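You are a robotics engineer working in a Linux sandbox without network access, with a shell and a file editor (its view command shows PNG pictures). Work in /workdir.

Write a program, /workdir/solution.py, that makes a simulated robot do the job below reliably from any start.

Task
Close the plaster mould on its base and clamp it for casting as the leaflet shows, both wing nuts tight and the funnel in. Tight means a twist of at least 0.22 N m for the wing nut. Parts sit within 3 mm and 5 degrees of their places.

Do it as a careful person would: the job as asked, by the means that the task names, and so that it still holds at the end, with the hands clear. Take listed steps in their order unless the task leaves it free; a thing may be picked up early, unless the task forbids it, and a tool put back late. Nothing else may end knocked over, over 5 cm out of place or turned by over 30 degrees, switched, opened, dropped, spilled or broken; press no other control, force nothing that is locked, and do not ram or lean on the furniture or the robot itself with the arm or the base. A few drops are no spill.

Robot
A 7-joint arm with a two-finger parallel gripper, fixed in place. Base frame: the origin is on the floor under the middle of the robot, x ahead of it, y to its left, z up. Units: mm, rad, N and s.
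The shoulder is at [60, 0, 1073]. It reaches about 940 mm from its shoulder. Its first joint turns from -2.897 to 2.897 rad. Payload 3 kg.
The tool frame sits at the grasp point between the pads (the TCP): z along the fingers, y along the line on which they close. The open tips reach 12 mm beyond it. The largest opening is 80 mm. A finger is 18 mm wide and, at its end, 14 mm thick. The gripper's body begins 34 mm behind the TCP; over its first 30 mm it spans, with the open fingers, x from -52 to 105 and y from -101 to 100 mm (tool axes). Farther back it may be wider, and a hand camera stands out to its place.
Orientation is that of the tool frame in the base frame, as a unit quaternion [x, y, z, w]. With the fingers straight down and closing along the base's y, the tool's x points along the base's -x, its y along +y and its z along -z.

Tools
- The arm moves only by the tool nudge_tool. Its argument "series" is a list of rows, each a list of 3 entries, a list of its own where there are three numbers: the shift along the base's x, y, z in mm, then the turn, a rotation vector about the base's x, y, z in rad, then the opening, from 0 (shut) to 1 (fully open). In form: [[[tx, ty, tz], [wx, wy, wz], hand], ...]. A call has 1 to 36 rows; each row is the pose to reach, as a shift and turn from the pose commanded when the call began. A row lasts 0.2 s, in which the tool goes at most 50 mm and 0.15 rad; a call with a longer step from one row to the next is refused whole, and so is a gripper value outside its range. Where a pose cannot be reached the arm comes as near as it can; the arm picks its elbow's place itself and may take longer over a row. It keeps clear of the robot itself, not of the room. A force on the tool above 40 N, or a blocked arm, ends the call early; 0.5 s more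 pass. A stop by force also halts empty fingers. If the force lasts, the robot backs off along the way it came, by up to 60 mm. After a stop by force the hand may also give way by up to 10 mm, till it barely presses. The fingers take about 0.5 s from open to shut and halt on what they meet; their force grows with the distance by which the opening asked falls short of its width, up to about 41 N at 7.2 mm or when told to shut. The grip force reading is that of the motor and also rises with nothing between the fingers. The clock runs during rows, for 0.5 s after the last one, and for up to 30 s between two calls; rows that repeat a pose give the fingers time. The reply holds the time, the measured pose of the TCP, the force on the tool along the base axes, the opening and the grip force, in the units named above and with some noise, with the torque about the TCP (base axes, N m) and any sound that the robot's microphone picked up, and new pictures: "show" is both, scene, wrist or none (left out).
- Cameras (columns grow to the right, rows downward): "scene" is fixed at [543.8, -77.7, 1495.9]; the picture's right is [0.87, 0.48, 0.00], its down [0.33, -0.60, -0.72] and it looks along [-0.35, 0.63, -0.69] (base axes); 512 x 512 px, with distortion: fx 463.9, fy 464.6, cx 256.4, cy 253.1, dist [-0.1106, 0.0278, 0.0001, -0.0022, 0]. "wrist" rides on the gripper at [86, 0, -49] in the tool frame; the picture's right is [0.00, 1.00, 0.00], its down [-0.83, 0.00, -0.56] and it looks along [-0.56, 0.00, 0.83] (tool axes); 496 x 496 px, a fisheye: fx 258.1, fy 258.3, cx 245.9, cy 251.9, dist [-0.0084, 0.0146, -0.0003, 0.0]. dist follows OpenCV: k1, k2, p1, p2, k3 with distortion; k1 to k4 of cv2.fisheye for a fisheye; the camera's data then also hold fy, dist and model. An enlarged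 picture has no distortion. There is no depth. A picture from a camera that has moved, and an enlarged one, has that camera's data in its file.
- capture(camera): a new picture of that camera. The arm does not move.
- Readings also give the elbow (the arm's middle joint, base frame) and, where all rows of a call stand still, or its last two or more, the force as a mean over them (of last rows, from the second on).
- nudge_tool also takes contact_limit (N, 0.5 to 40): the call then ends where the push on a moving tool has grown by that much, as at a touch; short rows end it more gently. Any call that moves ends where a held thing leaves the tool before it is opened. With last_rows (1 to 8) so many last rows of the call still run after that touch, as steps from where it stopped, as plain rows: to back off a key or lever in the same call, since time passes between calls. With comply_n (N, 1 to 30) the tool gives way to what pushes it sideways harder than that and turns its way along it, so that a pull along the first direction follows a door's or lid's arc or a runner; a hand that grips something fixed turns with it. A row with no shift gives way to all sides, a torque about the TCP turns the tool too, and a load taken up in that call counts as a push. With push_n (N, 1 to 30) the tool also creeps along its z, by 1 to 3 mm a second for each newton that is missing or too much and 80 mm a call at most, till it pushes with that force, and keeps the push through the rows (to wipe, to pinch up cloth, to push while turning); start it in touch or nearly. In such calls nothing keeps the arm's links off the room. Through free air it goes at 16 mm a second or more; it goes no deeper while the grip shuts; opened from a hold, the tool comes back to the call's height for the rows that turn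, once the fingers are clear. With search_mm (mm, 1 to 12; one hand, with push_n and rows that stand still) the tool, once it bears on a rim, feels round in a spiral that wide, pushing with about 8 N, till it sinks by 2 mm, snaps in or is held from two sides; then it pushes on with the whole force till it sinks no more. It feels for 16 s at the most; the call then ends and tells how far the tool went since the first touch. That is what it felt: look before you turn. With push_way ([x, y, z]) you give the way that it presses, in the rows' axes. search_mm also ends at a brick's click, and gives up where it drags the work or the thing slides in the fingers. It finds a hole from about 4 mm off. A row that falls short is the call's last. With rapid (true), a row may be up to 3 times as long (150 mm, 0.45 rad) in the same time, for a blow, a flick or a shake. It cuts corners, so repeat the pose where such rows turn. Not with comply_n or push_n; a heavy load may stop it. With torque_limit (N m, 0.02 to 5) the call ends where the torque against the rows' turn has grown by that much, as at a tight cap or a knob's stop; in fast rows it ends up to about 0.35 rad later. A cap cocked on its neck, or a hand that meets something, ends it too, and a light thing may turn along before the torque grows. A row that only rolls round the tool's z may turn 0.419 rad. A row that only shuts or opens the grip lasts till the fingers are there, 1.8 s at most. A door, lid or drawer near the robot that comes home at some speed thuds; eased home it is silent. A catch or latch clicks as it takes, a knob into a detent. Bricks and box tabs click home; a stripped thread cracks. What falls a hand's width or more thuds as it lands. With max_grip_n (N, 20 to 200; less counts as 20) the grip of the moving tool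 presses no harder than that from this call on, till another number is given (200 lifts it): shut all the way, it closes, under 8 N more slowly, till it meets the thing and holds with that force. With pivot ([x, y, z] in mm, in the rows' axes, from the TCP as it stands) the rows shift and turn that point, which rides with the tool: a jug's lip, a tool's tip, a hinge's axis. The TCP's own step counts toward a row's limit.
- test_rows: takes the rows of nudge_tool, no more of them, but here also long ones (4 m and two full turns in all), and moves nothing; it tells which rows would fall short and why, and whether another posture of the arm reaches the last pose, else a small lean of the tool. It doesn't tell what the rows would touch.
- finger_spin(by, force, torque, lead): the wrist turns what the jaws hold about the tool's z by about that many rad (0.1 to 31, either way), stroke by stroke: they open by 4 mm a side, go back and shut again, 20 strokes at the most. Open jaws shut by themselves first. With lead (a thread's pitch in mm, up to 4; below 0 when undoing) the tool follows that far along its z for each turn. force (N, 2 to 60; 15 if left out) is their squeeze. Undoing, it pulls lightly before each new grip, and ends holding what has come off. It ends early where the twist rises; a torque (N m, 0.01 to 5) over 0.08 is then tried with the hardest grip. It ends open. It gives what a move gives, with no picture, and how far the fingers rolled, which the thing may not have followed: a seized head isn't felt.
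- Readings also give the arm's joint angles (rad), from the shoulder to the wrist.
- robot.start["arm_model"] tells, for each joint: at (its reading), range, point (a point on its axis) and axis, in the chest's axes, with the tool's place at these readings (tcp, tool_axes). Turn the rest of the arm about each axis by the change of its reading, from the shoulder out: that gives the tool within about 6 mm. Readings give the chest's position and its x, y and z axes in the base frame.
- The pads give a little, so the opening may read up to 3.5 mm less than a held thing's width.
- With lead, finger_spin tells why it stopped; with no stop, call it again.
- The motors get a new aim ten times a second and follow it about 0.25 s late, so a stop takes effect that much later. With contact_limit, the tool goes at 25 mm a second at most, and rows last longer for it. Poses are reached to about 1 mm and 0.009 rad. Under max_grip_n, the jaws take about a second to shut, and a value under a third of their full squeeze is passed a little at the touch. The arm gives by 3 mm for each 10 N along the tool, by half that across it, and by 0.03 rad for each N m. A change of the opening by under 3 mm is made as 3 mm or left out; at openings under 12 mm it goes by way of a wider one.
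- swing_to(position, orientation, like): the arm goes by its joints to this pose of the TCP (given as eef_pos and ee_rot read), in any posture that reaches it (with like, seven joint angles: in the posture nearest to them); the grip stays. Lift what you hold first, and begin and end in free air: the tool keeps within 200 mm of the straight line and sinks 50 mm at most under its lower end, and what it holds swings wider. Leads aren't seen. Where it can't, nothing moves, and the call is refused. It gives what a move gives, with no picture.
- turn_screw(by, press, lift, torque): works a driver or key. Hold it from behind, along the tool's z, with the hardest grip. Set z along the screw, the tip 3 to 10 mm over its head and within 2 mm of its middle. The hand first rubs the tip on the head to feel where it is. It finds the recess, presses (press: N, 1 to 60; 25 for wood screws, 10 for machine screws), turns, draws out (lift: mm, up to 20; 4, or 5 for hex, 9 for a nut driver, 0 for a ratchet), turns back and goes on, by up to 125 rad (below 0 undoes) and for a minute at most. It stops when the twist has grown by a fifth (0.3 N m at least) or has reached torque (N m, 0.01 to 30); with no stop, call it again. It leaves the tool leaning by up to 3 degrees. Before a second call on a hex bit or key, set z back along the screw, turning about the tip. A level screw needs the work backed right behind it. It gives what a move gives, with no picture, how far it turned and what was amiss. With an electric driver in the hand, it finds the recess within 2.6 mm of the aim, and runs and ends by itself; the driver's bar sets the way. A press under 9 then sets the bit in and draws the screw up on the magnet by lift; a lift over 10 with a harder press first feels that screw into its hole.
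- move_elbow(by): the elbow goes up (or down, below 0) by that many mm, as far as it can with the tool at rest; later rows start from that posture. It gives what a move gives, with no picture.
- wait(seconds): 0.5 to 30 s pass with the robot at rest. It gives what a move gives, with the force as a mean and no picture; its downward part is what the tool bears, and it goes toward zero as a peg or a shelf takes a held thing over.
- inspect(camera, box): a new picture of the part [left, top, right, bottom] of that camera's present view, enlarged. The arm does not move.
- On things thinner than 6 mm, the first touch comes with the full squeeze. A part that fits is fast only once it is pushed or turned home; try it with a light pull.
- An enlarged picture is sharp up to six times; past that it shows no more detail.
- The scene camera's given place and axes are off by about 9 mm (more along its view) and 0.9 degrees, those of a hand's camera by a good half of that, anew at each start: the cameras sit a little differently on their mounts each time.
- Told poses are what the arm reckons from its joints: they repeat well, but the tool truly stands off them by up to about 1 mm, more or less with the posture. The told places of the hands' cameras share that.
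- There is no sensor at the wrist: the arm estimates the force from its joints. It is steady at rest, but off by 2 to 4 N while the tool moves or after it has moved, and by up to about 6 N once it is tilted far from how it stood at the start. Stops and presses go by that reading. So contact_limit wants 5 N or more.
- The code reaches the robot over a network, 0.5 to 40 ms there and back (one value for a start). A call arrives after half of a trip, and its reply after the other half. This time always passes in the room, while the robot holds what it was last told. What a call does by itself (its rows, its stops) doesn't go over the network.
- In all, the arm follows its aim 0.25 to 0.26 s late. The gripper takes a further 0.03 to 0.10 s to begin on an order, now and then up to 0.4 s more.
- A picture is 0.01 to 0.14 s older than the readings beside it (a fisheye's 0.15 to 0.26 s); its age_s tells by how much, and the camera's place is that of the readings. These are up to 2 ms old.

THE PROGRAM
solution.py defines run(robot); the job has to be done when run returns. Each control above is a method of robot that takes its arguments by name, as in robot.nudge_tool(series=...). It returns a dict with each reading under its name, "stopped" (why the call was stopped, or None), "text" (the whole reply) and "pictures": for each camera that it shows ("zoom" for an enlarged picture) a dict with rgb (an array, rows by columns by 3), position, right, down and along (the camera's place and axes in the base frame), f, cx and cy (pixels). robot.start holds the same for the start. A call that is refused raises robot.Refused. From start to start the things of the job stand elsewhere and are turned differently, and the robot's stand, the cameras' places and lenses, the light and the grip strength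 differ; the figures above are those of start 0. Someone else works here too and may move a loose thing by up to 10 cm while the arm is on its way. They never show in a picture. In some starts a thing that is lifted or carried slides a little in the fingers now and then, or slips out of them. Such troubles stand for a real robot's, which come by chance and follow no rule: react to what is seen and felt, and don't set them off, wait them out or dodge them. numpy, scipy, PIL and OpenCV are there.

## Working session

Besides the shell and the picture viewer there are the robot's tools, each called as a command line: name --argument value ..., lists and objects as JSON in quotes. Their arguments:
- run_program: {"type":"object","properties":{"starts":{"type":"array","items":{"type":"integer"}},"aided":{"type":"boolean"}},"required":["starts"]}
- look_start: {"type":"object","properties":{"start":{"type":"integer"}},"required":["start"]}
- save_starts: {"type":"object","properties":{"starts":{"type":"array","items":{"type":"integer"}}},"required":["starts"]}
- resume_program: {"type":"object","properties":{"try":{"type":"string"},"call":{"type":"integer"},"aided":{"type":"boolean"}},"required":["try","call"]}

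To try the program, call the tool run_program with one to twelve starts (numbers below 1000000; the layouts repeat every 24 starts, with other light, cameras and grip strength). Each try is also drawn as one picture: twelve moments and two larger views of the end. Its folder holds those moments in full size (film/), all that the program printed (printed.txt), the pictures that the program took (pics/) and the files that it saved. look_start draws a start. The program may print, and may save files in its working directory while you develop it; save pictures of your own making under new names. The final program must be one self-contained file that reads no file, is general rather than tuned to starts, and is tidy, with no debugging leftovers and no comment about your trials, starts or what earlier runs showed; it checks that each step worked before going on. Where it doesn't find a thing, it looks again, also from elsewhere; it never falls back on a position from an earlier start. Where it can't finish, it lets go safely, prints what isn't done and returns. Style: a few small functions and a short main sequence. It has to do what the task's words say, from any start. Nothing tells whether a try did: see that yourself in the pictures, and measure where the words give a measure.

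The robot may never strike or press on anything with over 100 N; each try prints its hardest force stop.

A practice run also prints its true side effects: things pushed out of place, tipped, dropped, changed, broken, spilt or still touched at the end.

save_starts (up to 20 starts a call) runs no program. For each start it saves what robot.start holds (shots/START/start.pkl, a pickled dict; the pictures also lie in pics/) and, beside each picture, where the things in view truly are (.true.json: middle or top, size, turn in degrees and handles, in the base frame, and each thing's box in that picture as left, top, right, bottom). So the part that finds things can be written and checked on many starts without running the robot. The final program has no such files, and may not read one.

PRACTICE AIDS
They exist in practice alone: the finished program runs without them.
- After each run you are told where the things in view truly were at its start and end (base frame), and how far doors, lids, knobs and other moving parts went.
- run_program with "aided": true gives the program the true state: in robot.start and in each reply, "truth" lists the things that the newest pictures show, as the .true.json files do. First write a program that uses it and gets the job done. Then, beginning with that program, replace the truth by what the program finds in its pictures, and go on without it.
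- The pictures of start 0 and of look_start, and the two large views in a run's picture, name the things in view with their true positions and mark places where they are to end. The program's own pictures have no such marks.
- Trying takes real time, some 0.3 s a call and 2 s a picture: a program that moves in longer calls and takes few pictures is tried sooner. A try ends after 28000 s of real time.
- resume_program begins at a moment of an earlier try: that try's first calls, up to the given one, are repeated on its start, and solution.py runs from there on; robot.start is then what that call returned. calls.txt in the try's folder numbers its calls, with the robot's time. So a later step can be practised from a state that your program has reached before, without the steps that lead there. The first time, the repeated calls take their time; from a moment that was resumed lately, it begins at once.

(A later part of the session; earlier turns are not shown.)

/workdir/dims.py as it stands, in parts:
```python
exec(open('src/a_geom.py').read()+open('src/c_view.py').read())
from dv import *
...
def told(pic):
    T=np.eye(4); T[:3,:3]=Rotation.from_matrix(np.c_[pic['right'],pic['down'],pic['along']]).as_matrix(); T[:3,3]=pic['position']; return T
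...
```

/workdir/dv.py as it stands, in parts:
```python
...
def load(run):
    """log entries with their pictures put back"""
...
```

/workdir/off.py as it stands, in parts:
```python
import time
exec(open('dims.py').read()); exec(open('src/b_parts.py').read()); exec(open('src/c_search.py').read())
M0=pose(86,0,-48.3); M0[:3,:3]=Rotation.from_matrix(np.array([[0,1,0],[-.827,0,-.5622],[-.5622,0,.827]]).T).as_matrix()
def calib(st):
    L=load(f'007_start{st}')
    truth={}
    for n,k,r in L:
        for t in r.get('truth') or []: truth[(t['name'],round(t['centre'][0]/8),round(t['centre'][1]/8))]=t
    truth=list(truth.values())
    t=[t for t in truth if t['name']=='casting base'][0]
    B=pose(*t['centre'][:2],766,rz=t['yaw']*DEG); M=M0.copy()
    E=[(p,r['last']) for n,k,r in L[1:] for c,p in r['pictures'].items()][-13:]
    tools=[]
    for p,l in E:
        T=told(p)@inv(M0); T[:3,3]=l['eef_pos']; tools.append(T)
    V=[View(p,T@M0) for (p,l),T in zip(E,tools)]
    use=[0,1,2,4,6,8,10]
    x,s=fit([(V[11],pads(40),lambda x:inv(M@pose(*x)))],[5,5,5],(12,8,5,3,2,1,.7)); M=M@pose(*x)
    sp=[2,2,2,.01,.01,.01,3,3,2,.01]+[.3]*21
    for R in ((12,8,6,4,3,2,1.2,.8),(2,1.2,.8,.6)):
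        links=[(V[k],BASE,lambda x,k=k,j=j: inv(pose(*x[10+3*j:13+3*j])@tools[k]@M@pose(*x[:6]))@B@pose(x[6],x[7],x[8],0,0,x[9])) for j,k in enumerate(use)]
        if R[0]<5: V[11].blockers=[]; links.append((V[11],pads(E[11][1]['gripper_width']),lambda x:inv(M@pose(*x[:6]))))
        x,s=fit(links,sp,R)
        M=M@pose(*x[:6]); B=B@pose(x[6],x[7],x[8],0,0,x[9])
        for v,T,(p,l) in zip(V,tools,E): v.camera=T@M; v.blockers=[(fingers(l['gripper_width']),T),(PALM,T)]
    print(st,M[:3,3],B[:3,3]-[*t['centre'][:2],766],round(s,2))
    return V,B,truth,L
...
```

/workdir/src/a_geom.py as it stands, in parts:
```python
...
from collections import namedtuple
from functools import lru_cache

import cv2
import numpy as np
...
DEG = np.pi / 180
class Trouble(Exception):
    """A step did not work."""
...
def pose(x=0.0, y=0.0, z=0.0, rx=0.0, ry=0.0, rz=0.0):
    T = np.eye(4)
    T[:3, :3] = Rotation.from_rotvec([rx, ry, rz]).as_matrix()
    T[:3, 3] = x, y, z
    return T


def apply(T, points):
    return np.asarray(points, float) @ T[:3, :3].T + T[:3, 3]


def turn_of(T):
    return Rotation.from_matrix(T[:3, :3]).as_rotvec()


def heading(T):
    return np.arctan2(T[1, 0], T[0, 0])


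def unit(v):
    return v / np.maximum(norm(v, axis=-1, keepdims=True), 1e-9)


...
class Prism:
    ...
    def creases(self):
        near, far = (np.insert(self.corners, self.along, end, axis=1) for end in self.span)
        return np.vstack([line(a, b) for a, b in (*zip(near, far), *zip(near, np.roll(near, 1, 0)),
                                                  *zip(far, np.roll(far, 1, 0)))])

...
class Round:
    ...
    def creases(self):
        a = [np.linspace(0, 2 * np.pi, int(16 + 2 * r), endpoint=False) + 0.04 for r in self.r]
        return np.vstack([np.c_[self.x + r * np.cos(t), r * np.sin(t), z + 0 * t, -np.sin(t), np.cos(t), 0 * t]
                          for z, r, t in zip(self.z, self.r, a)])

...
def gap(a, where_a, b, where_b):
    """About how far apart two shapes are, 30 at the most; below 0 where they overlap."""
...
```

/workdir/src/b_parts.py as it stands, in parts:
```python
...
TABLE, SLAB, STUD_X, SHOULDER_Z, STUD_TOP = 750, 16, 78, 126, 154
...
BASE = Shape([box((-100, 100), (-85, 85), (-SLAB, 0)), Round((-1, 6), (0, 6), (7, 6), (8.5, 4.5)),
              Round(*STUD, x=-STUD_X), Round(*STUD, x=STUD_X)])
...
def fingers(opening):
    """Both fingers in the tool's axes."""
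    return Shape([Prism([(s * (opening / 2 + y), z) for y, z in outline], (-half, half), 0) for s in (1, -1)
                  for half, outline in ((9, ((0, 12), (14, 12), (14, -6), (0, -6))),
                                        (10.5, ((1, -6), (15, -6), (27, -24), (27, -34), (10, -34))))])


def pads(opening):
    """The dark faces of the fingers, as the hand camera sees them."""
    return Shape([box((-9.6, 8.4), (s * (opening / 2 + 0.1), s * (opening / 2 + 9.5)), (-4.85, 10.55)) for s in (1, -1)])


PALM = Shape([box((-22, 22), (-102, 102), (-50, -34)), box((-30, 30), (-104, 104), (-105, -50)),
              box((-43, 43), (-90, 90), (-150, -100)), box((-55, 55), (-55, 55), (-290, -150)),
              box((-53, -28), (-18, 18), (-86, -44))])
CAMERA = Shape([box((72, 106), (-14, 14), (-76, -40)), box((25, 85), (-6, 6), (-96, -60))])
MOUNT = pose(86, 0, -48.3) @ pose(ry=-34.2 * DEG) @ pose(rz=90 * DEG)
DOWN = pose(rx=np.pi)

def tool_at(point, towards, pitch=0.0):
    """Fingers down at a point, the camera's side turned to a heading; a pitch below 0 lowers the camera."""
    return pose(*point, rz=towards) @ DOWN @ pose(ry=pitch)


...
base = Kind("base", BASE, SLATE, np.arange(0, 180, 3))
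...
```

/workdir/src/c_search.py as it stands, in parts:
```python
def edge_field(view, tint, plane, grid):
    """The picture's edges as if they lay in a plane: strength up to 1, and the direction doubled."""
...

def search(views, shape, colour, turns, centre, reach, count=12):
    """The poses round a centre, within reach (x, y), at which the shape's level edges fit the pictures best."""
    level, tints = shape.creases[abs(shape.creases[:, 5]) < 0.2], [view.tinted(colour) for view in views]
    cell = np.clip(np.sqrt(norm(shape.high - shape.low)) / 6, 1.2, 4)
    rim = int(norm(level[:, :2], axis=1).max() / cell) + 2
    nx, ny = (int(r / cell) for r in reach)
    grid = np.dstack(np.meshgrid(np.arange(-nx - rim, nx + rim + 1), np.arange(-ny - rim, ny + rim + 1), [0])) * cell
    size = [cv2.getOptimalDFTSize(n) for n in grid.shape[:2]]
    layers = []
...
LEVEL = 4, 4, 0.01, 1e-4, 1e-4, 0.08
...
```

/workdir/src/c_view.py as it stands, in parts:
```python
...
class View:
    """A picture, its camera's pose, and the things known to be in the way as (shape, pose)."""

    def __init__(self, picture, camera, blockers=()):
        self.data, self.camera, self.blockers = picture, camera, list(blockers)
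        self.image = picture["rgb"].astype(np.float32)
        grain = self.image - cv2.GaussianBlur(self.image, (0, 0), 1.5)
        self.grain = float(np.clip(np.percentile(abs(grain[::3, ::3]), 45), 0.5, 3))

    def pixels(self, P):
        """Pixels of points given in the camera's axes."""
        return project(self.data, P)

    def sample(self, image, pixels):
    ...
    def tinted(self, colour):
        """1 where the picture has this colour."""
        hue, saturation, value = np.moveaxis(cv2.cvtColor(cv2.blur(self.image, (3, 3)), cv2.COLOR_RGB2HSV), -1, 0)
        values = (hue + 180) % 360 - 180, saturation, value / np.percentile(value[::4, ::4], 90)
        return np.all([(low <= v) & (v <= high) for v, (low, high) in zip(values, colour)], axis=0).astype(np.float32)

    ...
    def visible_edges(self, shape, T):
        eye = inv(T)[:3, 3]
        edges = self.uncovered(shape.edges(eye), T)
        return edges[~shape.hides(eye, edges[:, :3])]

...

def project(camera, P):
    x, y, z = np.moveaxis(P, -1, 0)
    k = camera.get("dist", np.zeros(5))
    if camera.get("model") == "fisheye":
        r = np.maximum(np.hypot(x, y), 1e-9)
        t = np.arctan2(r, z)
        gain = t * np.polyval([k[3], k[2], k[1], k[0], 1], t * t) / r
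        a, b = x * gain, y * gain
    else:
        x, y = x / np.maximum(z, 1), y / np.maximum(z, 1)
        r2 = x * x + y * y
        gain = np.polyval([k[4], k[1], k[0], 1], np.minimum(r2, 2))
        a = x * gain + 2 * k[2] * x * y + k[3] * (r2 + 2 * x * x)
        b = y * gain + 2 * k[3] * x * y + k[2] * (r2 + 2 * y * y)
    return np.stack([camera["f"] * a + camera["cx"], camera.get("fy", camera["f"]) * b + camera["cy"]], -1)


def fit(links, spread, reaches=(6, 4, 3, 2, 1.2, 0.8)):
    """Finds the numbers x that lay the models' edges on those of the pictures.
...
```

```bash
cd /workdir && python3 - <<'E'
s=open('src/c_search.py').read()
s=s[:s.index('def search(')]+'''def search(views, kind, shape_at, centre, reach):
    """Yields poses round a centre, within reach (x, y), those first where the level edges fit the pictures best."""
    level = np.hstack([apply(shape_at, kind.shape.creases[:, :3]), kind.shape.creases[:, 3:] @ shape_at[:3, :3].T])
    level, tints = level[abs(level[:, 5]) < 0.2], [view.tinted(kind.colour) for view in views]
    cell = np.clip(np.sqrt(norm(kind.shape.high - kind.shape.low)) / 6, 1.2, 4)
    rim = int(norm(level[:, :2], axis=1).max() / cell) + 2
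    nx, ny = (int(r / cell) for r in reach)
    grid = np.dstack(np.meshgrid(np.arange(-nx - rim, nx + rim + 1), np.arange(-ny - rim, ny + rim + 1), [0])) * cell
    size = [cv2.getOptimalDFTSize(n) for n in grid.shape[:2]]
    layers, scores, turns = [], [], kind.turns * DEG
    while len(level):
        top = level[:, 2] > level[:, 2].max() - 3.1
        if top.sum() > 12:
            plane = centre @ pose(z=level[top, 2].mean())
            field = sum(edge_field(view, tint, plane, grid) for view, tint in zip(views, tints))
            layers.append((level[top], fft.fft2(field[..., 0] + 1j * field[..., 1], size)))
        level = level[~top]
    for turn in turns:
        total = 0
        for edges, spectrum in layers:
            stencil = np.zeros(size, np.complex64)
            x, y = np.rint(apply(pose(rz=turn), edges[:, :3])[:, :2] / cell).astype(int).T + rim
            np.add.at(stencil, (y, x), -((edges[:, 3] + 1j * edges[:, 4]) * np.exp(1j * turn)) ** 2)
            total = total + spectrum * fft.fft2(stencil).conj()
        scores.append(fft.ifft2(total).real[:2 * ny + 1, :2 * nx + 1])
    scores = np.array(scores)
    for _ in range(300):
        k, i, j = np.unravel_index(scores.argmax(), scores.shape)
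        yield centre @ pose((j - nx) * cell, (i - ny) * cell, rz=turns[k]) @ shape_at
        scores[np.cos(turns - turns[k]) > 0.96, max(i - 3, 0):i + 4, max(j - 3, 0):j + 4] -= 1e3
'''+s[s.index('\n\nLEVEL ='):]
s=s.replace('def search(views, kind, shape_at, centre, reach):','def search(views, kind, centre, reach, shape_at=np.eye(4)):')
open('src/c_search.py','w').write(s)
E
cat > t9.py <<'E'
exec(open('off.py').read())
def cal(st,sp_t,sp_r,zs):
    L=load(f'007_start{st}')
    t=[t for n,k,r in L for t in r.get('truth') or [] if t['name']=='casting base'][0]
    B=pose(*t['centre'][:2],766,rz=t['yaw']*DEG); M=MOUNT.copy()
    E=[(p,r['last']) for n,k,r in L[1:] for c,p in r['pictures'].items()][-13:]
    tools=[]
    for p,l in E:
        T=told(p)@inv(MOUNT); T[:3,3]=l['eef_pos']; tools.append(T)
    V=[View(p,T@M) for (p,l),T in zip(E,tools)]
    use=[0,1,2,4,6,8,10]
    x,s=fit([(V[11],pads(40),lambda x:inv(pose(*x)@M))],[5,5,5],(12,8,5,3,2,1,.7)); M=pose(*x)@M
    sp=[2,2,2,.01,.01,.01,3,3,zs,.01,.01]+([sp_t]*3+[sp_r]*3)*7
    for R in ((12,8,6,4,3,2,1.2,.8),(2,1.2,.8,.6)):
        for v,T,(p,l) in zip(V,tools,E): v.camera=T@M; v.blockers=[(fingers(l['gripper_width']),T),(PALM,T)]
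        links=[(V[k],BASE,lambda x,k=k,j=j: inv(tools[k]@pose(*x[11+6*j:17+6*j])@M@pose(*x[:6]))@B@pose(x[6],x[7],x[8],0,0,x[9])) for j,k in enumerate(use)]
        V[11].blockers=[]; links.append((V[11],pads(40),lambda x:inv(M@pose(*x[:6]))@pose(*M[:3,3]*x[10])))
        x,s=fit(links,sp,R)
        M=M@pose(*x[:6]); B=B@pose(x[6],x[7],x[8],0,0,x[9])
    o=x[11:].reshape(-1,6)
    print(st,M[:3,3],turn_of(inv(MOUNT)@M)/DEG,B[:3,3]-[*t['centre'][:2],766],round(s,2),'range %.2f'%(x[10]*100),o[:,:3].std(0),o[:,3:].std(0)*1000)
for a in((.4,.001,2),(.4,.002,2)):
    for st in (0,1,3,5,7,8): cal(st,*a)
E
python3 t9.py
```

```text
0 [ 88.24  -2.76 -45.37] [-0.85 -0.17 -0.3 ] [-0.49 -0.94  1.39] 0.7 range -0.09 [0.23 0.27 0.08] [0.4  0.36 0.23]
1 [ 82.69   1.88 -51.82] [-0.03  0.23  0.55] [-0.32 -0.09  0.16] 0.75 range 0.02 [0.18 0.18 0.08] [0.22 0.42 0.23]
3 [ 81.78   0.28 -43.99] [-0.15 -0.3   0.08] [0.01 0.35 0.58] 0.69 range 0.13 [0.14 0.11 0.12] [0.19 0.3  0.2 ]
5 [ 85.33  -1.59 -41.67] [ 0.02 -0.01 -0.44] [0.81 0.45 0.83] 0.75 range 0.04 [0.09 0.28 0.22] [0.63 0.4  0.25]
7 [ 86.11   1.4  -51.75] [ 0.17  0.03 -0.29] [-1.02 -0.11 -0.19] 0.77 range 0.01 [0.17 0.31 0.09] [0.33 0.26 0.32]
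8 [ 78.7   -1.96 -45.42] [-0.2  -0.36  0.24] [-0.83  0.26 -0.36] 0.77 range -0.02 [0.15 0.2  0.1 ] [0.21 0.43 0.17]
0 [ 88.14  -2.9  -45.35] [-0.83 -0.14 -0.32] [-0.44 -0.8   1.07] 0.71 range 0.00 [0.2  0.19 0.08] [1.11 1.07 0.76]
1 [ 82.65   1.88 -51.77] [-0.03  0.23  0.54] [-0.28 -0.01  0.08] 0.75 range -0.05 [0.13 0.13 0.08] [0.49 1.02 0.58]
3 [ 81.79   0.27 -43.98] [-0.16 -0.31  0.08] [0.07 0.31 0.57] 0.7 range 0.15 [0.09 0.08 0.13] [0.39 0.76 0.5 ]
5 [ 85.39  -1.6  -41.6 ] [-0.   -0.01 -0.46] [0.88 0.34 0.89] 0.76 range 0.06 [0.08 0.16 0.18] [1.46 1.07 0.72]
7 [ 86.05   1.4  -51.71] [ 0.18  0.03 -0.3 ] [-0.95 -0.05 -0.26] 0.77 range -0.03 [0.14 0.24 0.08] [0.74 0.7  0.88]
8 [ 78.69  -1.97 -45.39] [-0.21 -0.36  0.23] [-0.74  0.33 -0.34] 0.77 range -0.04 [0.11 0.14 0.08] [0.44 1.1  0.53]
```

```bash
cd /workdir && python3 - <<'E'
s=open('src/b_parts.py').read()
s=s.replace("MOUNT = pose(86, 0, -48.3) @ pose(ry=-34.2 * DEG) @ pose(rz=90 * DEG)\n","")
open('src/b_parts.py','w').write(s)
s=open('src/a_geom.py').read()
s=s.replace("from functools import lru_cache\n","from functools import lru_cache\nfrom itertools import islice\n")
s=s.replace('''def unit(v):''','''def apart(A, B):
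    """The distance (mm) and the angle (degrees) between two poses."""
    return norm(A[:3, 3] - B[:3, 3]), norm(turn_of(A @ inv(B))) / DEG


def unit(v):''')
open('src/a_geom.py','w').write(s)
s=open('src/c_view.py').read()
s=s.replace('''    """A picture, its camera's pose, and the things known to be in the way as (shape, pose)."""

    def __init__(self, picture, camera, blockers=()):
        self.data, self.camera, self.blockers = picture, camera, list(blockers)
''','''    """A picture, its camera's pose, and the bodies known to be in the way, each as (shape, pose)."""

    def __init__(self, picture, camera, hand=(), tool=None):
        self.data, self.camera, self.hand, self.tool = picture, camera, list(hand), tool
        self.blockers = self.hand
''')
s=s.replace('''def project(camera, P):''','''def told_pose(picture):
    axes = Rotation.from_matrix(np.c_[picture["right"], picture["down"], picture["along"]])
    return pose(*picture["position"], *axes.as_rotvec())


def project(camera, P):''')
open('src/c_view.py','w').write(s)
s=open('off.py').read()
s=s.replace("def calib(st):","MOUNT=M0\ndef calib(st):")
open('off.py','w').write(s)
E
cat > src/d_arm.py <<'E'


# ---------------------------------------------------------------- the arm

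class Arm:
    def __init__(self, robot):
        self.robot = robot
        self.note(robot.start)
        self.aim, self.opening = self.pose, min(robot.start["gripper_width"], 80)
        self.shoulder = np.add(robot.start["chest position"], robot.start["arm_model"]["point"][1])

    def note(self, reply):
        self.reply, self.width = reply, reply["gripper_width"]
        self.pose = pose(*reply["eef_pos"], *Rotation.from_quat(reply["ee_rot"]).as_rotvec())

    def posture(self, T):
        """For a pose of the tool: the reach to spare, and the wrist's twist from 'camera towards the elbow'."""
        flange = T[:3, 3] - 207 * T[:3, 2]
        x, y, z = (self.shoulder - flange) @ T[:3, :3]
        span = np.hypot(np.hypot(x, y) - 88, z)
        rise = np.sqrt(max(360 ** 2 - span ** 2 / 4, 0))
        x, y, _ = ((self.shoulder - flange) / 2 + [0, 0, rise]) @ T[:3, :3]
        return 712 - span, (np.arctan2(y, x) + 135 * DEG) % (2 * np.pi) - 135 * DEG

    def strain(self, T):
        """0 for an easy pose, more near the limits of reach and twist, infinite beyond them."""
        spare, twist = self.posture(T)
        slack = 151 - abs(twist / DEG - 45)
        return np.inf if min(spare, slack) < 0 else max(0, 3 - spare / 8) + max(0, 3 - slack / 5)

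    def within_reach(self, T):
        """The pose, drawn in towards the shoulder if need be."""
        return pose(*unit((self.shoulder - T[:3, 3]) * [1, 1, 0]) * 1.2 * max(0, 4 - self.posture(T)[0])) @ T

    def path(self, start, end, step=40, turn_step=0.13):
        """Poses along a straight line, turning the way that the wrist allows."""
        def bearing(T):
            return np.arctan2(*(T[:2, 3] - self.shoulder[:2])[::-1]) + self.posture(T)[1]
        swing = bearing(end) - bearing(start)
        swing += turn_of(pose(rz=-swing) @ end @ inv(start))[2]
        lean, shift = turn_of(pose(rz=-swing) @ end @ inv(start)), end[:3, 3] - start[:3, 3]
        n = int(max(norm(shift) / step, (abs(swing) + norm(lean)) / turn_step)) + 1
        return [pose(*start[:3, 3] + s * shift, rz=s * swing) @ pose(0, 0, 0, *s * lean) @ pose(0, 0, 0, *turn_of(start))
                for s in np.arange(1, n + 1) / n]

    def follow(self, poses, **limits):
        """Moves through the poses; tells whether it got to the last one."""
        for i in range(0, len(poses), 36):
            rows = [[(T[:3, 3] - self.aim[:3, 3]).tolist(), turn_of(T @ inv(self.aim)).tolist(), float(self.opening) / 80]
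                    for T in poses[i:i + 36]]
            self.note(self.robot.nudge_tool(series=rows, **limits))
            self.aim = self.pose if self.reply["stopped"] else poses[i:i + 36][-1]
            if self.reply["stopped"]:
                return False
        return True

    def move(self, target, step=40, **limits):
        return self.follow(self.path(self.aim, target, step) + [target], **limits)

    def go(self, target, step=10, **limits):
        """A short, exact move: it makes up for how far the tool now stands off its aim."""
        return self.move(target @ inv(self.pose) @ self.aim, step, **limits)

    def rise(self, height, step=20):
        return self.move(self.within_reach(pose(z=height) @ self.aim), step)

    def jaws(self, opening, **limits):
        self.opening = opening
        self.follow([self.aim] * 3, **limits)
E
cat > src/e_cell.py <<'E'


# ---------------------------------------------------------------- what is where

SURE = 0.45
CLOSE = 3, 3, 1, 0.003, 0.003, 0.06
ROUGH = 8, 8, 8, 0.01, 0.01, 0.08


class Thing:
    """A part that has been found. Its place is its pose on its carrier, or on the table if there is none."""

    def __init__(self, kind, where):
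        self.kind, self.carrier, self.place = kind, None, where

    @property
    def pose(self):
        return self.carrier.pose @ self.place if self.carrier else self.place

    def put(self, where, carrier=None):
        self.carrier, self.place = carrier, inv(carrier.pose) @ where if carrier else where

    def corners(self):
        low, high = self.kind.shape.low, self.kind.shape.high
        return apply(self.pose, [np.where([i & 1, i & 2, i & 4], high, low) for i in range(8)])


class Cell:
    """The arm, its camera and the things round it."""

    def __init__(self, robot):
        self.robot, self.arm, self.lens = robot, Arm(robot), robot.start["pictures"]["wrist"]
        self.mount = self.told_mount = inv(self.arm.pose) @ told_pose(self.lens)
        self.things, self.base = [], None

    def all(self, kind):
        return [thing for thing in self.things if thing.kind is kind]

    def bodies(self, *skipped):
        return [(thing.kind.shape, thing.pose) for thing in self.things if thing not in skipped]

    def look(self, points=None):
        """A picture from the hand; enlarged to the points, if they are given."""
        if points is None:
            picture = self.robot.capture(camera="wrist")["pictures"]["wrist"]
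        else:
            pixels = np.clip(project(self.lens, apply(inv(self.arm.pose @ self.mount), points)), 60, 440)
            middle, size = (pixels.max(0) + pixels.min(0)) / 2, np.clip(np.ptp(pixels, axis=0).max() / 2 + 12, 42, 130)
            middle = np.clip(middle, size + 20, 476 - size)
            picture = self.robot.inspect(camera="wrist", box=[int(n) for n in (*middle - size, *middle + size)])
            picture = picture["pictures"]["zoom"]
        tool = told_pose(picture) @ inv(self.told_mount)
        tool[:3, 3] = self.arm.pose[:3, 3]
        self.arm.pose = tool
        return View(picture, tool @ self.mount, [(fingers(round(self.arm.width)), tool), (PALM, tool)], tool)

    def seeing(self, views, *skipped):
        for view in views:
            view.blockers = view.hand + self.bodies(*skipped)
        return views

    def spot(self, views, kind, centre, reach, skipped=(), spread=LEVEL, least=SURE):
        """The pose of a part of this kind that stands near the centre, or None."""
        others = self.bodies(*skipped)
        guesses = (T for T in search(views, kind, centre, reach)
                   if all(gap(kind.shape, pose(z=4) @ T, *body) > -3 for body in others))
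        fits = [refine(self.seeing(views, *skipped), kind, T, spread) for T in islice(guesses, 8)]
        found, score = max(fits, key=lambda f: f[1], default=(None, 0))
        return found if score > least else None

    def measure(self, views, thing, spread=CLOSE):
        """Corrects the pose of a thing that has hardly moved; tells whether the pictures bear it out."""
        found, score = refine(self.seeing(views, thing), thing.kind, thing.pose, spread, (7, 5, 3, 2, 1.2, 0.8))
        if score > SURE:
            thing.put(found, thing.carrier)
        return score > SURE

    def room(self, tool, opening, skipped=(), load=()):
        """The least gap between the hand, with its load, and anything else."""
        hand = [(PALM, tool), (CAMERA, tool)] + [(shape, tool @ held) for shape, held in load]
        above_table = min(apply(T, shape.skin)[:, 2].min() for shape, T in hand) - TABLE
        hand.append((fingers(round(opening)), pose(z=5) @ tool))
        return min([above_table] + [gap(*part, *body) for part in hand for body in self.bodies(*skipped)])

    def travel(self, target):
        """Goes up, across and down to the target, as low as leaves room."""
        arm, held = self.arm, [thing for thing in self.things if thing.carrier is self.arm]
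        load, opening = [(thing.kind.shape, thing.place) for thing in held], max(arm.width, arm.opening)
        for height in max(arm.aim[2, 3], target[2, 3]) + np.arange(0, 330, 25):
            start, end = (arm.within_reach(pose(z=height - T[2, 3]) @ T) for T in (arm.aim, target))
            if all(self.room(T, opening, held, load) > 12 for T in [start] + arm.path(start, end, 20)):
                break
        step = 30 if held else 45
        if not arm.follow(arm.path(arm.aim, start, step) + arm.path(start, end, step)
                          + arm.path(end, target, step) + [target]):
            raise Trouble(f"the arm was stopped on its way: {arm.reply['stopped']}")


# ---------------------------------------------------------------- finding things

STOCK = (leaflet, 1), (bar, 1), (rest, 1), (half, 2), (yoke, 2), (collar, 1), (plug, 1), (funnel, 1), (nut, 2)
LOOKOUTS = [tool_at((x, y, z), towards * DEG) for x, y, z, towards in (
    (0, -30, 300, -90), (-250, -40, 280, -90), (250, -40, 280, -90), (-150, 70, 290, 180), (150, 70, 290, 0),
    (-200, 60, 240, -90), (200, 60, 240, -90), (0, 40, 260, 0), (-200, -90, 220, 0), (200, -90, 220, 180))]


def level_pose(point, towards):
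    return pose(point[0], point[1], TABLE + SLAB, rz=towards)


def find_base(cell):
    """Looks for the base in the scene picture and from above; its y axis is to point away from the robot."""
    arm, scene = cell.arm, cell.robot.start["pictures"]["scene"]

    def facing(T):
        return level_pose(T[:, 3], heading(T) + np.pi * (T[:2, 1] @ (T[:2, 3] - arm.shoulder[:2]) < 0))

    guess = cell.spot([View(scene, told_pose(scene))], base, level_pose(arm.shoulder, 0), (900, 900), (), ROUGH, 0.2)
    around = [level_pose(arm.shoulder, turn * DEG) @ pose(y=560) for turn in (-45, -90, 0, -135)]
    arm.rise(max(0, TABLE + 310 - arm.pose[2, 3]))
    for centre in around if guess is None else [facing(guess)] + around:
        cell.travel(centre @ LOOKOUTS[0])
        found = cell.spot([cell.look()], base, centre, (280, 250), (), ROUGH)
        if found is not None:
            cell.base = Thing(base, facing(found))
            cell.things.append(cell.base)
            return
    raise Trouble("the base was not found")


def calibrate(cell):
    """Finds how the camera sits on the hand, from the finger pads and from the base seen from four sides."""
    cell.arm.jaws(40)
    pad_view, pad_shape, views = cell.look([[0, 0, 0]] + apply(cell.arm.pose, [[0, -34, 3], [0, 34, 3]])), pads(40), []
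    pad_view.blockers = []
    cell.arm.opening = 20
    for towards, pitch in (-150, 10), (-90, -20), (0, 15), (80, 0):
        cell.travel(cell.base.pose @ tool_at((0, 0, 60), towards * DEG, pitch * DEG) @ pose(50, 0, -165))
        views.append(cell.look(cell.base.corners()))
    x, _ = fit([(pad_view, pad_shape, lambda x: inv(pose(*x) @ cell.mount))], [5] * 3, (12, 8, 5, 3, 2, 1))
    mount, slab = pose(*x) @ cell.mount, cell.base.pose
    spread = [2, 2, 2, 0.01, 0.01, 0.01, 6, 6, 2, 0.02, 0.01] + [0.4, 0.4, 0.4, 0.001, 0.001, 0.001] * len(views)
    for reaches in (14, 10, 7, 5, 3, 2, 1.2), (2, 1.2, 0.8, 0.6):
        links = [(pad_view, pad_shape, lambda x: inv(mount @ pose(*x[:6])) @ pose(*mount[:3, 3] * x[10]))]
        for i, view in enumerate(views):
            view.camera = view.tool @ mount
            links.append((view, BASE, lambda x, tool=view.tool, i=11 + 6 * i: inv(
                tool @ pose(*x[i:i + 6]) @ mount @ pose(*x[:6])) @ slab @ pose(*x[6:9], rz=x[9])))
        x, support = fit(links, spread, reaches)
        mount, slab = mount @ pose(*x[:6]), slab @ pose(*x[6:9], rz=x[9])
    cell.mount = mount
    cell.base.put(slab)
    return support > SURE


def ground(cell, kind):
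    """Where a part of this kind is set out: the centre and the reach of a search, and what it stands on."""
    table = level_pose(cell.base.pose[:, 3], heading(cell.base.pose)) @ pose(z=-SLAB)
    if kind in (nut, funnel):
        return cell.all(rest)[0].pose @ pose(z=30), (80, 16), cell.all(rest)
    return (table @ pose(y=320), (130, 100), []) if kind is leaflet else (table, (420, 260), [])


def survey(cell):
    """Looks from more and more places till every part is found."""
    views = []
    for lookout in LOOKOUTS:
        if cell.arm.strain(cell.base.pose @ lookout) < np.inf:
            cell.travel(cell.base.pose @ lookout)
            views.append(cell.look())
        if len(views) < 3:
            continue
        for kind, count in STOCK:
            while len(cell.all(kind)) < count and (kind not in (nut, funnel) or cell.all(rest)):
                found = cell.spot(views, kind, *ground(cell, kind), least=0.4 if kind is leaflet else SURE)
                if found is None:
                    break
                cell.things.append(Thing(kind, found))
        missing = [kind.name for kind, count in STOCK if len(cell.all(kind)) < count]
        if not missing:
            return
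    raise Trouble("not found: " + ", ".join(missing))
E
sed -i 's/cell.look(\[\[0, 0, 0\]\] + apply/cell.look(apply/' src/e_cell.py
cat > devlog.py <<'E'


# ---- development only
import time as _time
class Logged:
    def __init__(s, robot):
        s._r = robot; s.start = robot.start; s.Refused = robot.Refused; s.log = [('start', {}, robot.start)]; s.truth = {}
    def __getattr__(s, name):
        f = getattr(s._r, name)
        def g(**k):
            r = f(**k); s.log.append((name, k, r))
            if r.get('stopped'): dbg('   stopped:', str(r['stopped'])[:110], 'F', r.get('ft_force'))
            return r
        return g
    def save(s):
        import pickle
        out = []
        for n, k, r in s.log:
            r = dict(r)
            r['pictures'] = {c: {**p, 'rgb': None} for c, p in (r.get('pictures') or {}).items()}
            out.append((n, k, r))
        pickle.dump(out, open('log.pkl', 'wb'))
_R = [None]; _lines = []; _shots = []
np.set_printoptions(precision=1, suppress=True, linewidth=160)
def dbg(*a):
    _lines.append(f'[{len(_R[0].log) - 1 + _R[1]}] ' + ' '.join(str(x) for x in a))
def rel(cell, T):
    D = inv(cell.base.pose) @ T if cell.base else T
    return f'{D[:3, 3]} yaw {heading(D) / DEG:.1f} tilt {np.degrees(np.arccos(min(1, abs(D[2, 2])))):.1f}'
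def _draw(view, items):
    im = view.data['rgb'].copy()
    for shape, T in items:
        Tc = inv(view.camera) @ T
        for u, v in view.pixels(apply(Tc, view.visible_edges(shape, Tc)[:, :3])):
            cv2.circle(im, (int(round(u * 16)), int(round(v * 16))), 13, (255, 0, 255), -1, cv2.LINE_AA, 4)
    return im
def shot(view, shape, T, label):
    im = _draw(view, [(shape, T)]); n = len(_R[0].log) - 1 + _R[1]
    cv2.putText(im, f'{n} {label}', (4, 18), 0, .6, (255, 0, 0), 2)
    cv2.imwrite(f'dbg_{n:03d}_{len(_shots):03d}.jpg', im[..., ::-1]); _shots.append(n)
_refine, _fits = refine, []
def refine(*a, **k):
    r = _refine(*a, **k); _fits.append(r); return r
_spot, _measure = Cell.spot, Cell.measure
def spot(s, views, kind, *a, **k):
    _fits.clear(); r = _spot(s, views, kind, *a, **k)
    F = sorted(_fits, key=lambda f: -f[1])
    rival = [f[1] for f in F if apart(f[0], F[0][0])[0] > 5 or 8 < apart(f[0], F[0][0])[1] < (172 if kind is not half else 190)]
    dbg('spot', kind.name, len(views), f'{F[0][1]:.2f}' if F else '-', f'next {rival[0]:.2f}' if rival else '', rel(s, F[0][0]) if F else '', 'NONE' if r is None else '')
    if F and len(views) < 3: shot(views[-1], kind.shape, F[0][0], f'{kind.name} {F[0][1]:.2f}')
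    return r
def measure(s, views, thing, *a, **k):
    _fits.clear(); before = thing.pose; r = _measure(s, views, thing, *a, **k); T, sc = _fits[-1]
    D = inv(before) @ T
    dbg('measure', thing.kind.name, 'held' if thing.carrier is s.arm else '', f'{sc:.2f}', 'by', D[:3, 3], turn_of(D) / DEG, rel(s, T) if thing is not s.base and thing.carrier is not s.arm else '', '' if r else 'FAILED')
    shot(views[-1], thing.kind.shape, T, f'{thing.kind.name} {sc:.2f}')
    return r
Cell.spot, Cell.measure = spot, measure
_run = run
def run(robot):
    import traceback, pickle
    robot = Logged(robot); _R[:] = [robot, globals().get('FROM', 0)]; t0 = _time.process_time()
    try: globals().get('trial', _run)(robot)
    except BaseException: print(traceback.format_exc()[-900:]); dbg(traceback.format_exc())
    robot.save(); dbg(f'cpu {_time.process_time() - t0:.0f}')
    open('dbg.txt', 'w').write('\n'.join(_lines) + '\n')
E
cat > src/z_main.py <<'E'


def run(robot):
    cell = Cell(robot)
    find_base(cell)
    print(calibrate(cell), cell.mount[:3, 3], cell.base.pose[:3, 3])
    survey(cell)
E
cat > build.sh <<'E'
#!/bin/bash
# build.sh [dev [extra.py]]
cd /workdir
cat src/a_geom.py src/b_parts.py src/c_view.py src/c_search.py src/d_*.py src/e_*.py $(ls src/[f-y]_*.py 2>/dev/null) src/z_main.py > solution.py
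if [ "$1" = dev ]; then cat devlog.py $2 >> solution.py; fi
python3 -c "exec(open('solution.py').read())" && wc -l solution.py
E
chmod +x build.sh; ./build.sh dev
```

```text
759 solution.py
```

run_program --starts '[2,4,6,9,10,11]' --aided true

```text
start 2: the program ran to its end; ended at 87 s after 31 calls; force stops 0; side effects: none; picture: runs/008_start2/film.png
truly, at the start (base frame, mm): plaster foot plug middle [437.0, 655.0, 761.0], turned 164.0 degrees; plaster mould half middle [226.0, 834.0, 802.0], turned 44.0 degrees; plaster mould half middle [518.0, 478.0, 802.0], turned -64.0 degrees; mould yoke middle [493.0, 294.0, 773.0], turned -86.0 degrees; mould yoke middle [431.0, 390.0, 773.0], turned 33.0 degrees; plaster collar middle [181.0, 521.0, 763.0], turned 145.0 degrees; clamp bar middle [293.0, 383.0, 758.0], turned -50.0 degrees; slip funnel middle [114.0, 750.0, 788.0], turned 125.0 degrees; wing nut middle [150.0, 700.0, 791.0], turned 35.0 degrees; wing nut middle [178.0, 661.0, 791.0], turned 35.0 degrees; casting base middle [325.0, 566.0, 835.0], turned -45.0 degrees
truly, at the end (base frame, mm): plaster foot plug middle [437.0, 655.0, 761.0], turned 164.0 degrees; plaster mould half middle [226.0, 834.0, 802.0], turned 44.0 degrees; plaster mould half middle [518.0, 478.0, 802.0], turned -64.0 degrees; mould yoke middle [493.0, 294.0, 773.0], turned -86.0 degrees; mould yoke middle [431.0, 390.0, 773.0], turned 33.0 degrees; plaster collar middle [181.0, 521.0, 763.0], turned 145.0 degrees; clamp bar middle [293.0, 383.0, 758.0], turned -50.0 degrees; slip funnel middle [114.0, 750.0, 788.0], turned 125.0 degrees; wing nut middle [150.0, 700.0, 791.0], turned 35.0 degrees; wing nut middle [178.0, 661.0,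 791.0], turned 35.0 degrees; casting base middle [325.0, 566.0, 835.0], turned -45.0 degrees; red picture tile middle [587.0, 141.0, 757.0], turned 140.0 degrees; blue picture tile middle [651.0, 212.0, 757.0], turned -140.0 degrees; orange picture tile middle [658.0, 78.0, 757.0], turned 55.0 degrees
truly, parts that move: spares box back clip turns from 0 (shut) to 120 (open) degrees: 0 at the start, 0 to 0 on the way, 0 at the end
True [ 83.7   0.5 -48.3] [325.6 565.3 765.6]
Traceback (most recent call last):
  File "solution.py", line 756, in run
    try: globals().get('trial', _run)(robot)
         ~~~~~~~~~~~~~~~~~~~~~~~~~~~~^^^^^^^
  File "solution.py", line 693, in run
    survey(cell)
    ~~~~~~^^^^^^
  File "solution.py", line 686, in survey
    raise Trouble("not found: " + ", ".join(missing))
<run_path>.Trouble: not found: wing nut

start 4: the program ran to its end; ended at 94 s after 31 calls; force stops 0; side effects: none; picture: runs/008_start4/film.png
truly, at the start (base frame, mm): plaster foot plug middle [168.0, 567.0, 761.0], turned 150.0 degrees; plaster mould half middle [235.0, 784.0, 802.0], turned -72.0 degrees; plaster mould half middle [662.0, 341.0, 802.0], turned -54.0 degrees; mould yoke middle [452.0, 352.0, 773.0], turned 14.0 degrees; mould yoke middle [577.0, 449.0, 773.0], turned 160.0 degrees; plaster collar middle [61.0, 653.0, 763.0], turned 34.0 degrees; clamp bar middle [280.0, 427.0, 758.0], turned -40.0 degrees; slip funnel middle [134.0, 729.0, 788.0], turned 142.0 degrees; wing nut middle [183.0, 691.0, 791.0], turned 52.0 degrees; wing nut middle [221.0, 661.0, 791.0], turned 52.0 degrees; casting base middle [361.0, 530.0, 835.0], turned -45.0 degrees; funnel rest middle [174.0, 698.0, 768.0], turned -38.0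 degrees
truly, at the end (base frame, mm): plaster foot plug middle [168.0, 567.0, 761.0], turned 150.0 degrees; plaster mould half middle [662.0, 341.0, 802.0], turned -54.0 degrees; mould yoke middle [452.0, 352.0, 773.0], turned 14.0 degrees; mould yoke middle [577.0, 449.0, 773.0], turned 160.0 degrees; plaster collar middle [61.0, 653.0, 763.0], turned 34.0 degrees; clamp bar middle [280.0, 427.0, 758.0], turned -40.0 degrees; slip funnel middle [134.0, 729.0, 788.0], turned 142.0 degrees; wing nut middle [183.0, 691.0, 791.0], turned 52.0 degrees; wing nut middle [221.0, 661.0, 791.0], turned 52.0 degrees; casting base middle [361.0, 530.0, 835.0], turned -45.0 degrees; red picture tile middle [622.0, 106.0, 757.0], turned 140.0 degrees; blue picture tile middle [686.0, 177.0, 757.0], turned -140.0 degrees; orange picture tile middle [693.0, 42.0, 757.0], turned 55.0 degrees
truly, parts that move: spares box back clip turns from 0 (shut) to 120 (open) degrees: 0 at the start, 0 to 0 on the way, 0 at the end
True [ 88.5   0.1 -44.8] [359.4 529.9 765. ]
Traceback (most recent call last):
  File "solution.py", line 756, in run
    try: globals().get('trial', _run)(robot)
         ~~~~~~~~~~~~~~~~~~~~~~~~~~~~^^^^^^^
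  File "solution.py", line 693, in run
    survey(cell)
    ~~~~~~^^^^^^
  File "solution.py", line 686, in survey
    raise Trouble("not found: " + ", ".join(missing))
<run_path>.Trouble: not found: wing nut

start 6: the program ran to its end; ended at 84 s after 29 calls; force stops 0; side effects: none; picture: runs/008_start6/film.png
truly, at the start (base frame, mm): plaster foot plug middle [257.0, 572.0, 761.0], turned -49.0 degrees; plaster mould half middle [299.0, 846.0, 802.0], turned 165.0 degrees; plaster mould half middle [674.0, 492.0, 802.0], turned 110.0 degrees; mould yoke middle [601.0, 365.0, 773.0], turned 135.0 degrees; mould yoke middle [504.0, 418.0, 773.0], turned 45.0 degrees; plaster collar middle [107.0, 645.0, 763.0], turned -101.0 degrees; clamp bar middle [396.0, 436.0, 758.0], turned -56.0 degrees; slip funnel middle [211.0, 732.0, 788.0], turned 134.0 degrees; wing nut middle [254.0, 687.0, 791.0], turned 44.0 degrees; wing nut middle [288.0, 653.0, 791.0], turned 44.0 degrees; red picture tile middle [693.0, 177.0, 757.0], turned 140.0 degrees; casting base middle [431.0, 601.0, 835.0], turned -45.0 degrees; blue picture tile middle [757.0, 247.0, 757.0], turned -140.0 degrees
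truly, at the end (base frame, mm): plaster foot plug middle [257.0, 572.0, 761.0], turned -49.0 degrees; plaster mould half middle [299.0, 846.0, 802.0], turned 165.0 degrees; plaster mould half middle [674.0, 492.0, 802.0], turned 110.0 degrees; mould yoke middle [601.0, 365.0, 773.0], turned 135.0 degrees; mould yoke middle [504.0, 418.0, 773.0], turned 45.0 degrees; plaster collar middle [107.0, 645.0, 763.0], turned -101.0 degrees; clamp bar middle [396.0, 436.0, 758.0], turned -56.0 degrees; slip funnel middle [211.0, 732.0, 788.0], turned 134.0 degrees; wing nut middle [254.0, 687.0, 791.0], turned 44.0 degrees; wing nut middle [288.0, 653.0, 791.0], turned 44.0 degrees; casting base middle [431.0, 601.0, 835.0], turned -45.0 degrees; red picture tile middle [693.0, 177.0, 757.0], turned 140.0 degrees; blue picture tile middle [757.0, 247.0, 757.0], turned -140.0 degrees; orange picture tile middle [764.0, 113.0, 757.0], turned 55.0 degrees
truly, parts that move: spares box back clip turns from 0 (shut) to 120 (open) degrees: 0 at the start, 0 to 0 on the way, 0 at the end
True [ 86.2   4.1 -47.6] [431.2 600.8 766. ]
Traceback (most recent call last):
  File "solution.py", line 756, in run
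    try: globals().get('trial', _run)(robot)
         ~~~~~~~~~~~~~~~~~~~~~~~~~~~~^^^^^^^
  File "solution.py", line 693, in run
    survey(cell)
    ~~~~~~^^^^^^
  File "solution.py", line 686, in survey
    raise Trouble("not found: " + ", ".join(missing))
<run_path>.Trouble: not found: wing nut

start 9: the program ran to its end; ended at 84 s after 29 calls; force stops 0; side effects: none; picture: runs/008_start9/film.png
truly, at the start (base frame, mm): plaster foot plug middle [246.0, 605.0, 761.0], turned 90.0 degrees; plaster mould half middle [375.0, 792.0, 802.0], turned -102.0 degrees; plaster mould half middle [557.0, 657.0, 802.0], turned -47.0 degrees; mould yoke middle [623.0, 304.0, 773.0], turned 43.0 degrees; mould yoke middle [567.0, 429.0, 773.0], turned 94.0 degrees; plaster collar middle [143.0, 704.0, 763.0], turned -76.0 degrees; clamp bar middle [368.0, 456.0, 758.0], turned -35.0 degrees; slip funnel middle [261.0, 749.0, 788.0], turned 119.0 degrees; wing nut middle [291.0, 695.0, 791.0], turned 29.0 degrees; wing nut middle [314.0, 653.0, 791.0], turned 29.0 degrees; casting base middle [467.0, 566.0, 835.0], turned -45.0 degrees; funnel rest middle [285.0, 706.0, 768.0], turned -61.0 degrees
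truly, at the end (base frame, mm): plaster foot plug middle [246.0, 605.0, 761.0], turned 90.0 degrees; plaster mould half middle [375.0, 792.0, 802.0], turned -102.0 degrees; plaster mould half middle [557.0, 657.0, 802.0], turned -47.0 degrees; mould yoke middle [623.0, 304.0, 773.0], turned 43.0 degrees; mould yoke middle [567.0, 429.0, 773.0], turned 94.0 degrees; plaster collar middle [143.0, 704.0, 763.0], turned -76.0 degrees; clamp bar middle [368.0, 456.0, 758.0], turned -35.0 degrees; slip funnel middle [261.0, 749.0, 788.0], turned 119.0 degrees; wing nut middle [291.0, 695.0, 791.0], turned 29.0 degrees; wing nut middle [314.0, 653.0, 791.0], turned 29.0 degrees; casting base middle [467.0, 566.0, 835.0], turned -45.0 degrees; red picture tile middle [728.0, 141.0, 757.0], turned 140.0 degrees; blue picture tile middle [792.0, 212.0, 757.0], turned -140.0 degrees; orange picture tile middle [799.0, 78.0, 757.0], turned 55.0 degrees
truly, parts that move: spares box back clip turns from 0 (shut) to 120 (open) degrees: 0 at the start, 0 to 0 on the way, 0 at the end
True [ 79.7  -5.  -39.6] [466.6 565.8 767.5]
Traceback (most recent call last):
  File "solution.py", line 756, in run
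    try: globals().get('trial', _run)(robot)
         ~~~~~~~~~~~~~~~~~~~~~~~~~~~~^^^^^^^
  File "solution.py", line 693, in run
    survey(cell)
    ~~~~~~^^^^^^
  File "solution.py", line 686, in survey
    raise Trouble("not found: " + ", ".join(missing))
<run_path>.Trouble: not found: wing nut

start 10: the program ran to its end; ended at 39 s after 19 calls; force stops 0; side effects: none; picture: runs/008_start10/film.png
truly, at the start (base frame, mm): plaster foot plug middle [240.0, 768.0, 761.0], turned -28.0 degrees; plaster mould half middle [345.0, 700.0, 802.0], turned 70.0 degrees; plaster mould half middle [694.0, 450.0, 802.0], turned 26.0 degrees; mould yoke middle [522.0, 400.0, 773.0], turned -79.0 degrees; mould yoke middle [548.0, 234.0, 773.0], turned 76.0 degrees; plaster collar middle [105.0, 663.0, 763.0], turned -122.0 degrees; clamp bar middle [342.0, 344.0, 758.0], turned 143.0 degrees; slip funnel middle [219.0, 680.0, 788.0], turned 131.0 degrees; wing nut middle [260.0, 634.0, 791.0], turned 41.0 degrees; wing nut middle [292.0, 598.0, 791.0], turned 41.0 degrees; funnel rest middle [252.0, 643.0, 768.0], turned -49.0 degrees
truly, at the end (base frame, mm): plaster foot plug middle [240.0, 768.0, 761.0], turned -28.0 degrees; plaster mould half middle [345.0, 700.0, 802.0], turned 70.0 degrees; plaster mould half middle [694.0, 450.0, 802.0], turned 26.0 degrees; mould yoke middle [522.0, 400.0, 773.0], turned -79.0 degrees; mould yoke middle [548.0, 234.0, 773.0], turned 76.0 degrees; plaster collar middle [105.0, 663.0, 763.0], turned -122.0 degrees; clamp bar middle [342.0, 344.0, 758.0], turned 143.0 degrees; slip funnel middle [219.0, 680.0, 788.0], turned 131.0 degrees; wing nut middle [260.0, 634.0, 791.0], turned 41.0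 degrees; wing nut middle [292.0, 598.0, 791.0], turned 41.0 degrees; blue picture tile middle [721.0, 141.0, 757.0], turned -140.0 degrees; casting base middle [396.0, 495.0, 835.0], turned -45.0 degrees; red picture tile middle [658.0, 71.0, 757.0], turned 140.0 degrees; spares box back clip middle [884.0, 417.0, 836.0], turned to 0.0 degrees (shut 0.0, open 120.0); orange picture tile middle [728.0, 7.0, 757.0], turned 55.0 degrees
truly, parts that move: spares box back clip turns from 0 (shut) to 120 (open) degrees: 0 at the start, 0 to 0 on the way, 0 at the end
True [ 80.4   1.6 -40.3] [395.6 494.2 766.1]

start 11: the program ran to its end; ended at 92 s after 31 calls; force stops 0; side effects: none; picture: runs/008_start11/film.png
truly, at the start (base frame, mm): plaster foot plug middle [122.0, 555.0, 761.0], turned 153.0 degrees; plaster mould half middle [305.0, 740.0, 802.0], turned -86.0 degrees; plaster mould half middle [584.0, 365.0, 802.0], turned 153.0 degrees; mould yoke middle [415.0, 287.0, 773.0], turned -104.0 degrees; mould yoke middle [506.0, 444.0, 773.0], turned -73.0 degrees; plaster collar middle [107.0, 647.0, 763.0], turned 51.0 degrees; clamp bar middle [262.0, 431.0, 758.0], turned -55.0 degrees; slip funnel middle [134.0, 726.0, 788.0], turned 138.0 degrees; wing nut middle [180.0, 684.0, 791.0], turned 48.0 degrees; wing nut middle [216.0, 651.0, 791.0], turned 48.0 degrees; funnel rest middle [171.0, 692.0, 768.0], turned -42.0 degrees; casting base middle [361.0, 530.0, 835.0], turned -45.0 degrees
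truly, at the end (base frame, mm): plaster foot plug middle [122.0, 555.0, 761.0], turned 153.0 degrees; plaster mould half middle [305.0, 740.0, 802.0], turned -86.0 degrees; plaster mould half middle [584.0, 365.0, 802.0], turned 153.0 degrees; mould yoke middle [415.0, 287.0, 773.0], turned -104.0 degrees; mould yoke middle [506.0, 444.0, 773.0], turned -73.0 degrees; plaster collar middle [107.0, 647.0, 763.0], turned 51.0 degrees; clamp bar middle [262.0, 431.0, 758.0], turned -55.0 degrees; wing nut middle [216.0, 651.0, 791.0], turned 48.0 degrees; casting base middle [361.0, 530.0, 835.0], turned -45.0 degrees; red picture tile middle [622.0, 106.0, 757.0], turned 140.0 degrees; blue picture tile middle [686.0, 177.0, 757.0], turned -140.0 degrees; orange picture tile middle [693.0, 42.0, 757.0], turned 55.0 degrees
truly, parts that move: spares box back clip turns from 0 (shut) to 120 (open) degrees: 0 at the start, 0 to 0 on the way, 0 at the end
True [ 82.1  -1.3 -43.9] [360.1 530.6 766.1]
Traceback (most recent call last):
  File "solution.py", line 756, in run
    try: globals().get('trial', _run)(robot)
         ~~~~~~~~~~~~~~~~~~~~~~~~~~~~^^^^^^^
  File "solution.py", line 693, in run
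    survey(cell)
    ~~~~~~^^^^^^
  File "solution.py", line 686, in survey
    raise Trouble("not found: " + ", ".join(missing))
<run_path>.Trouble: not found: wing nut
```

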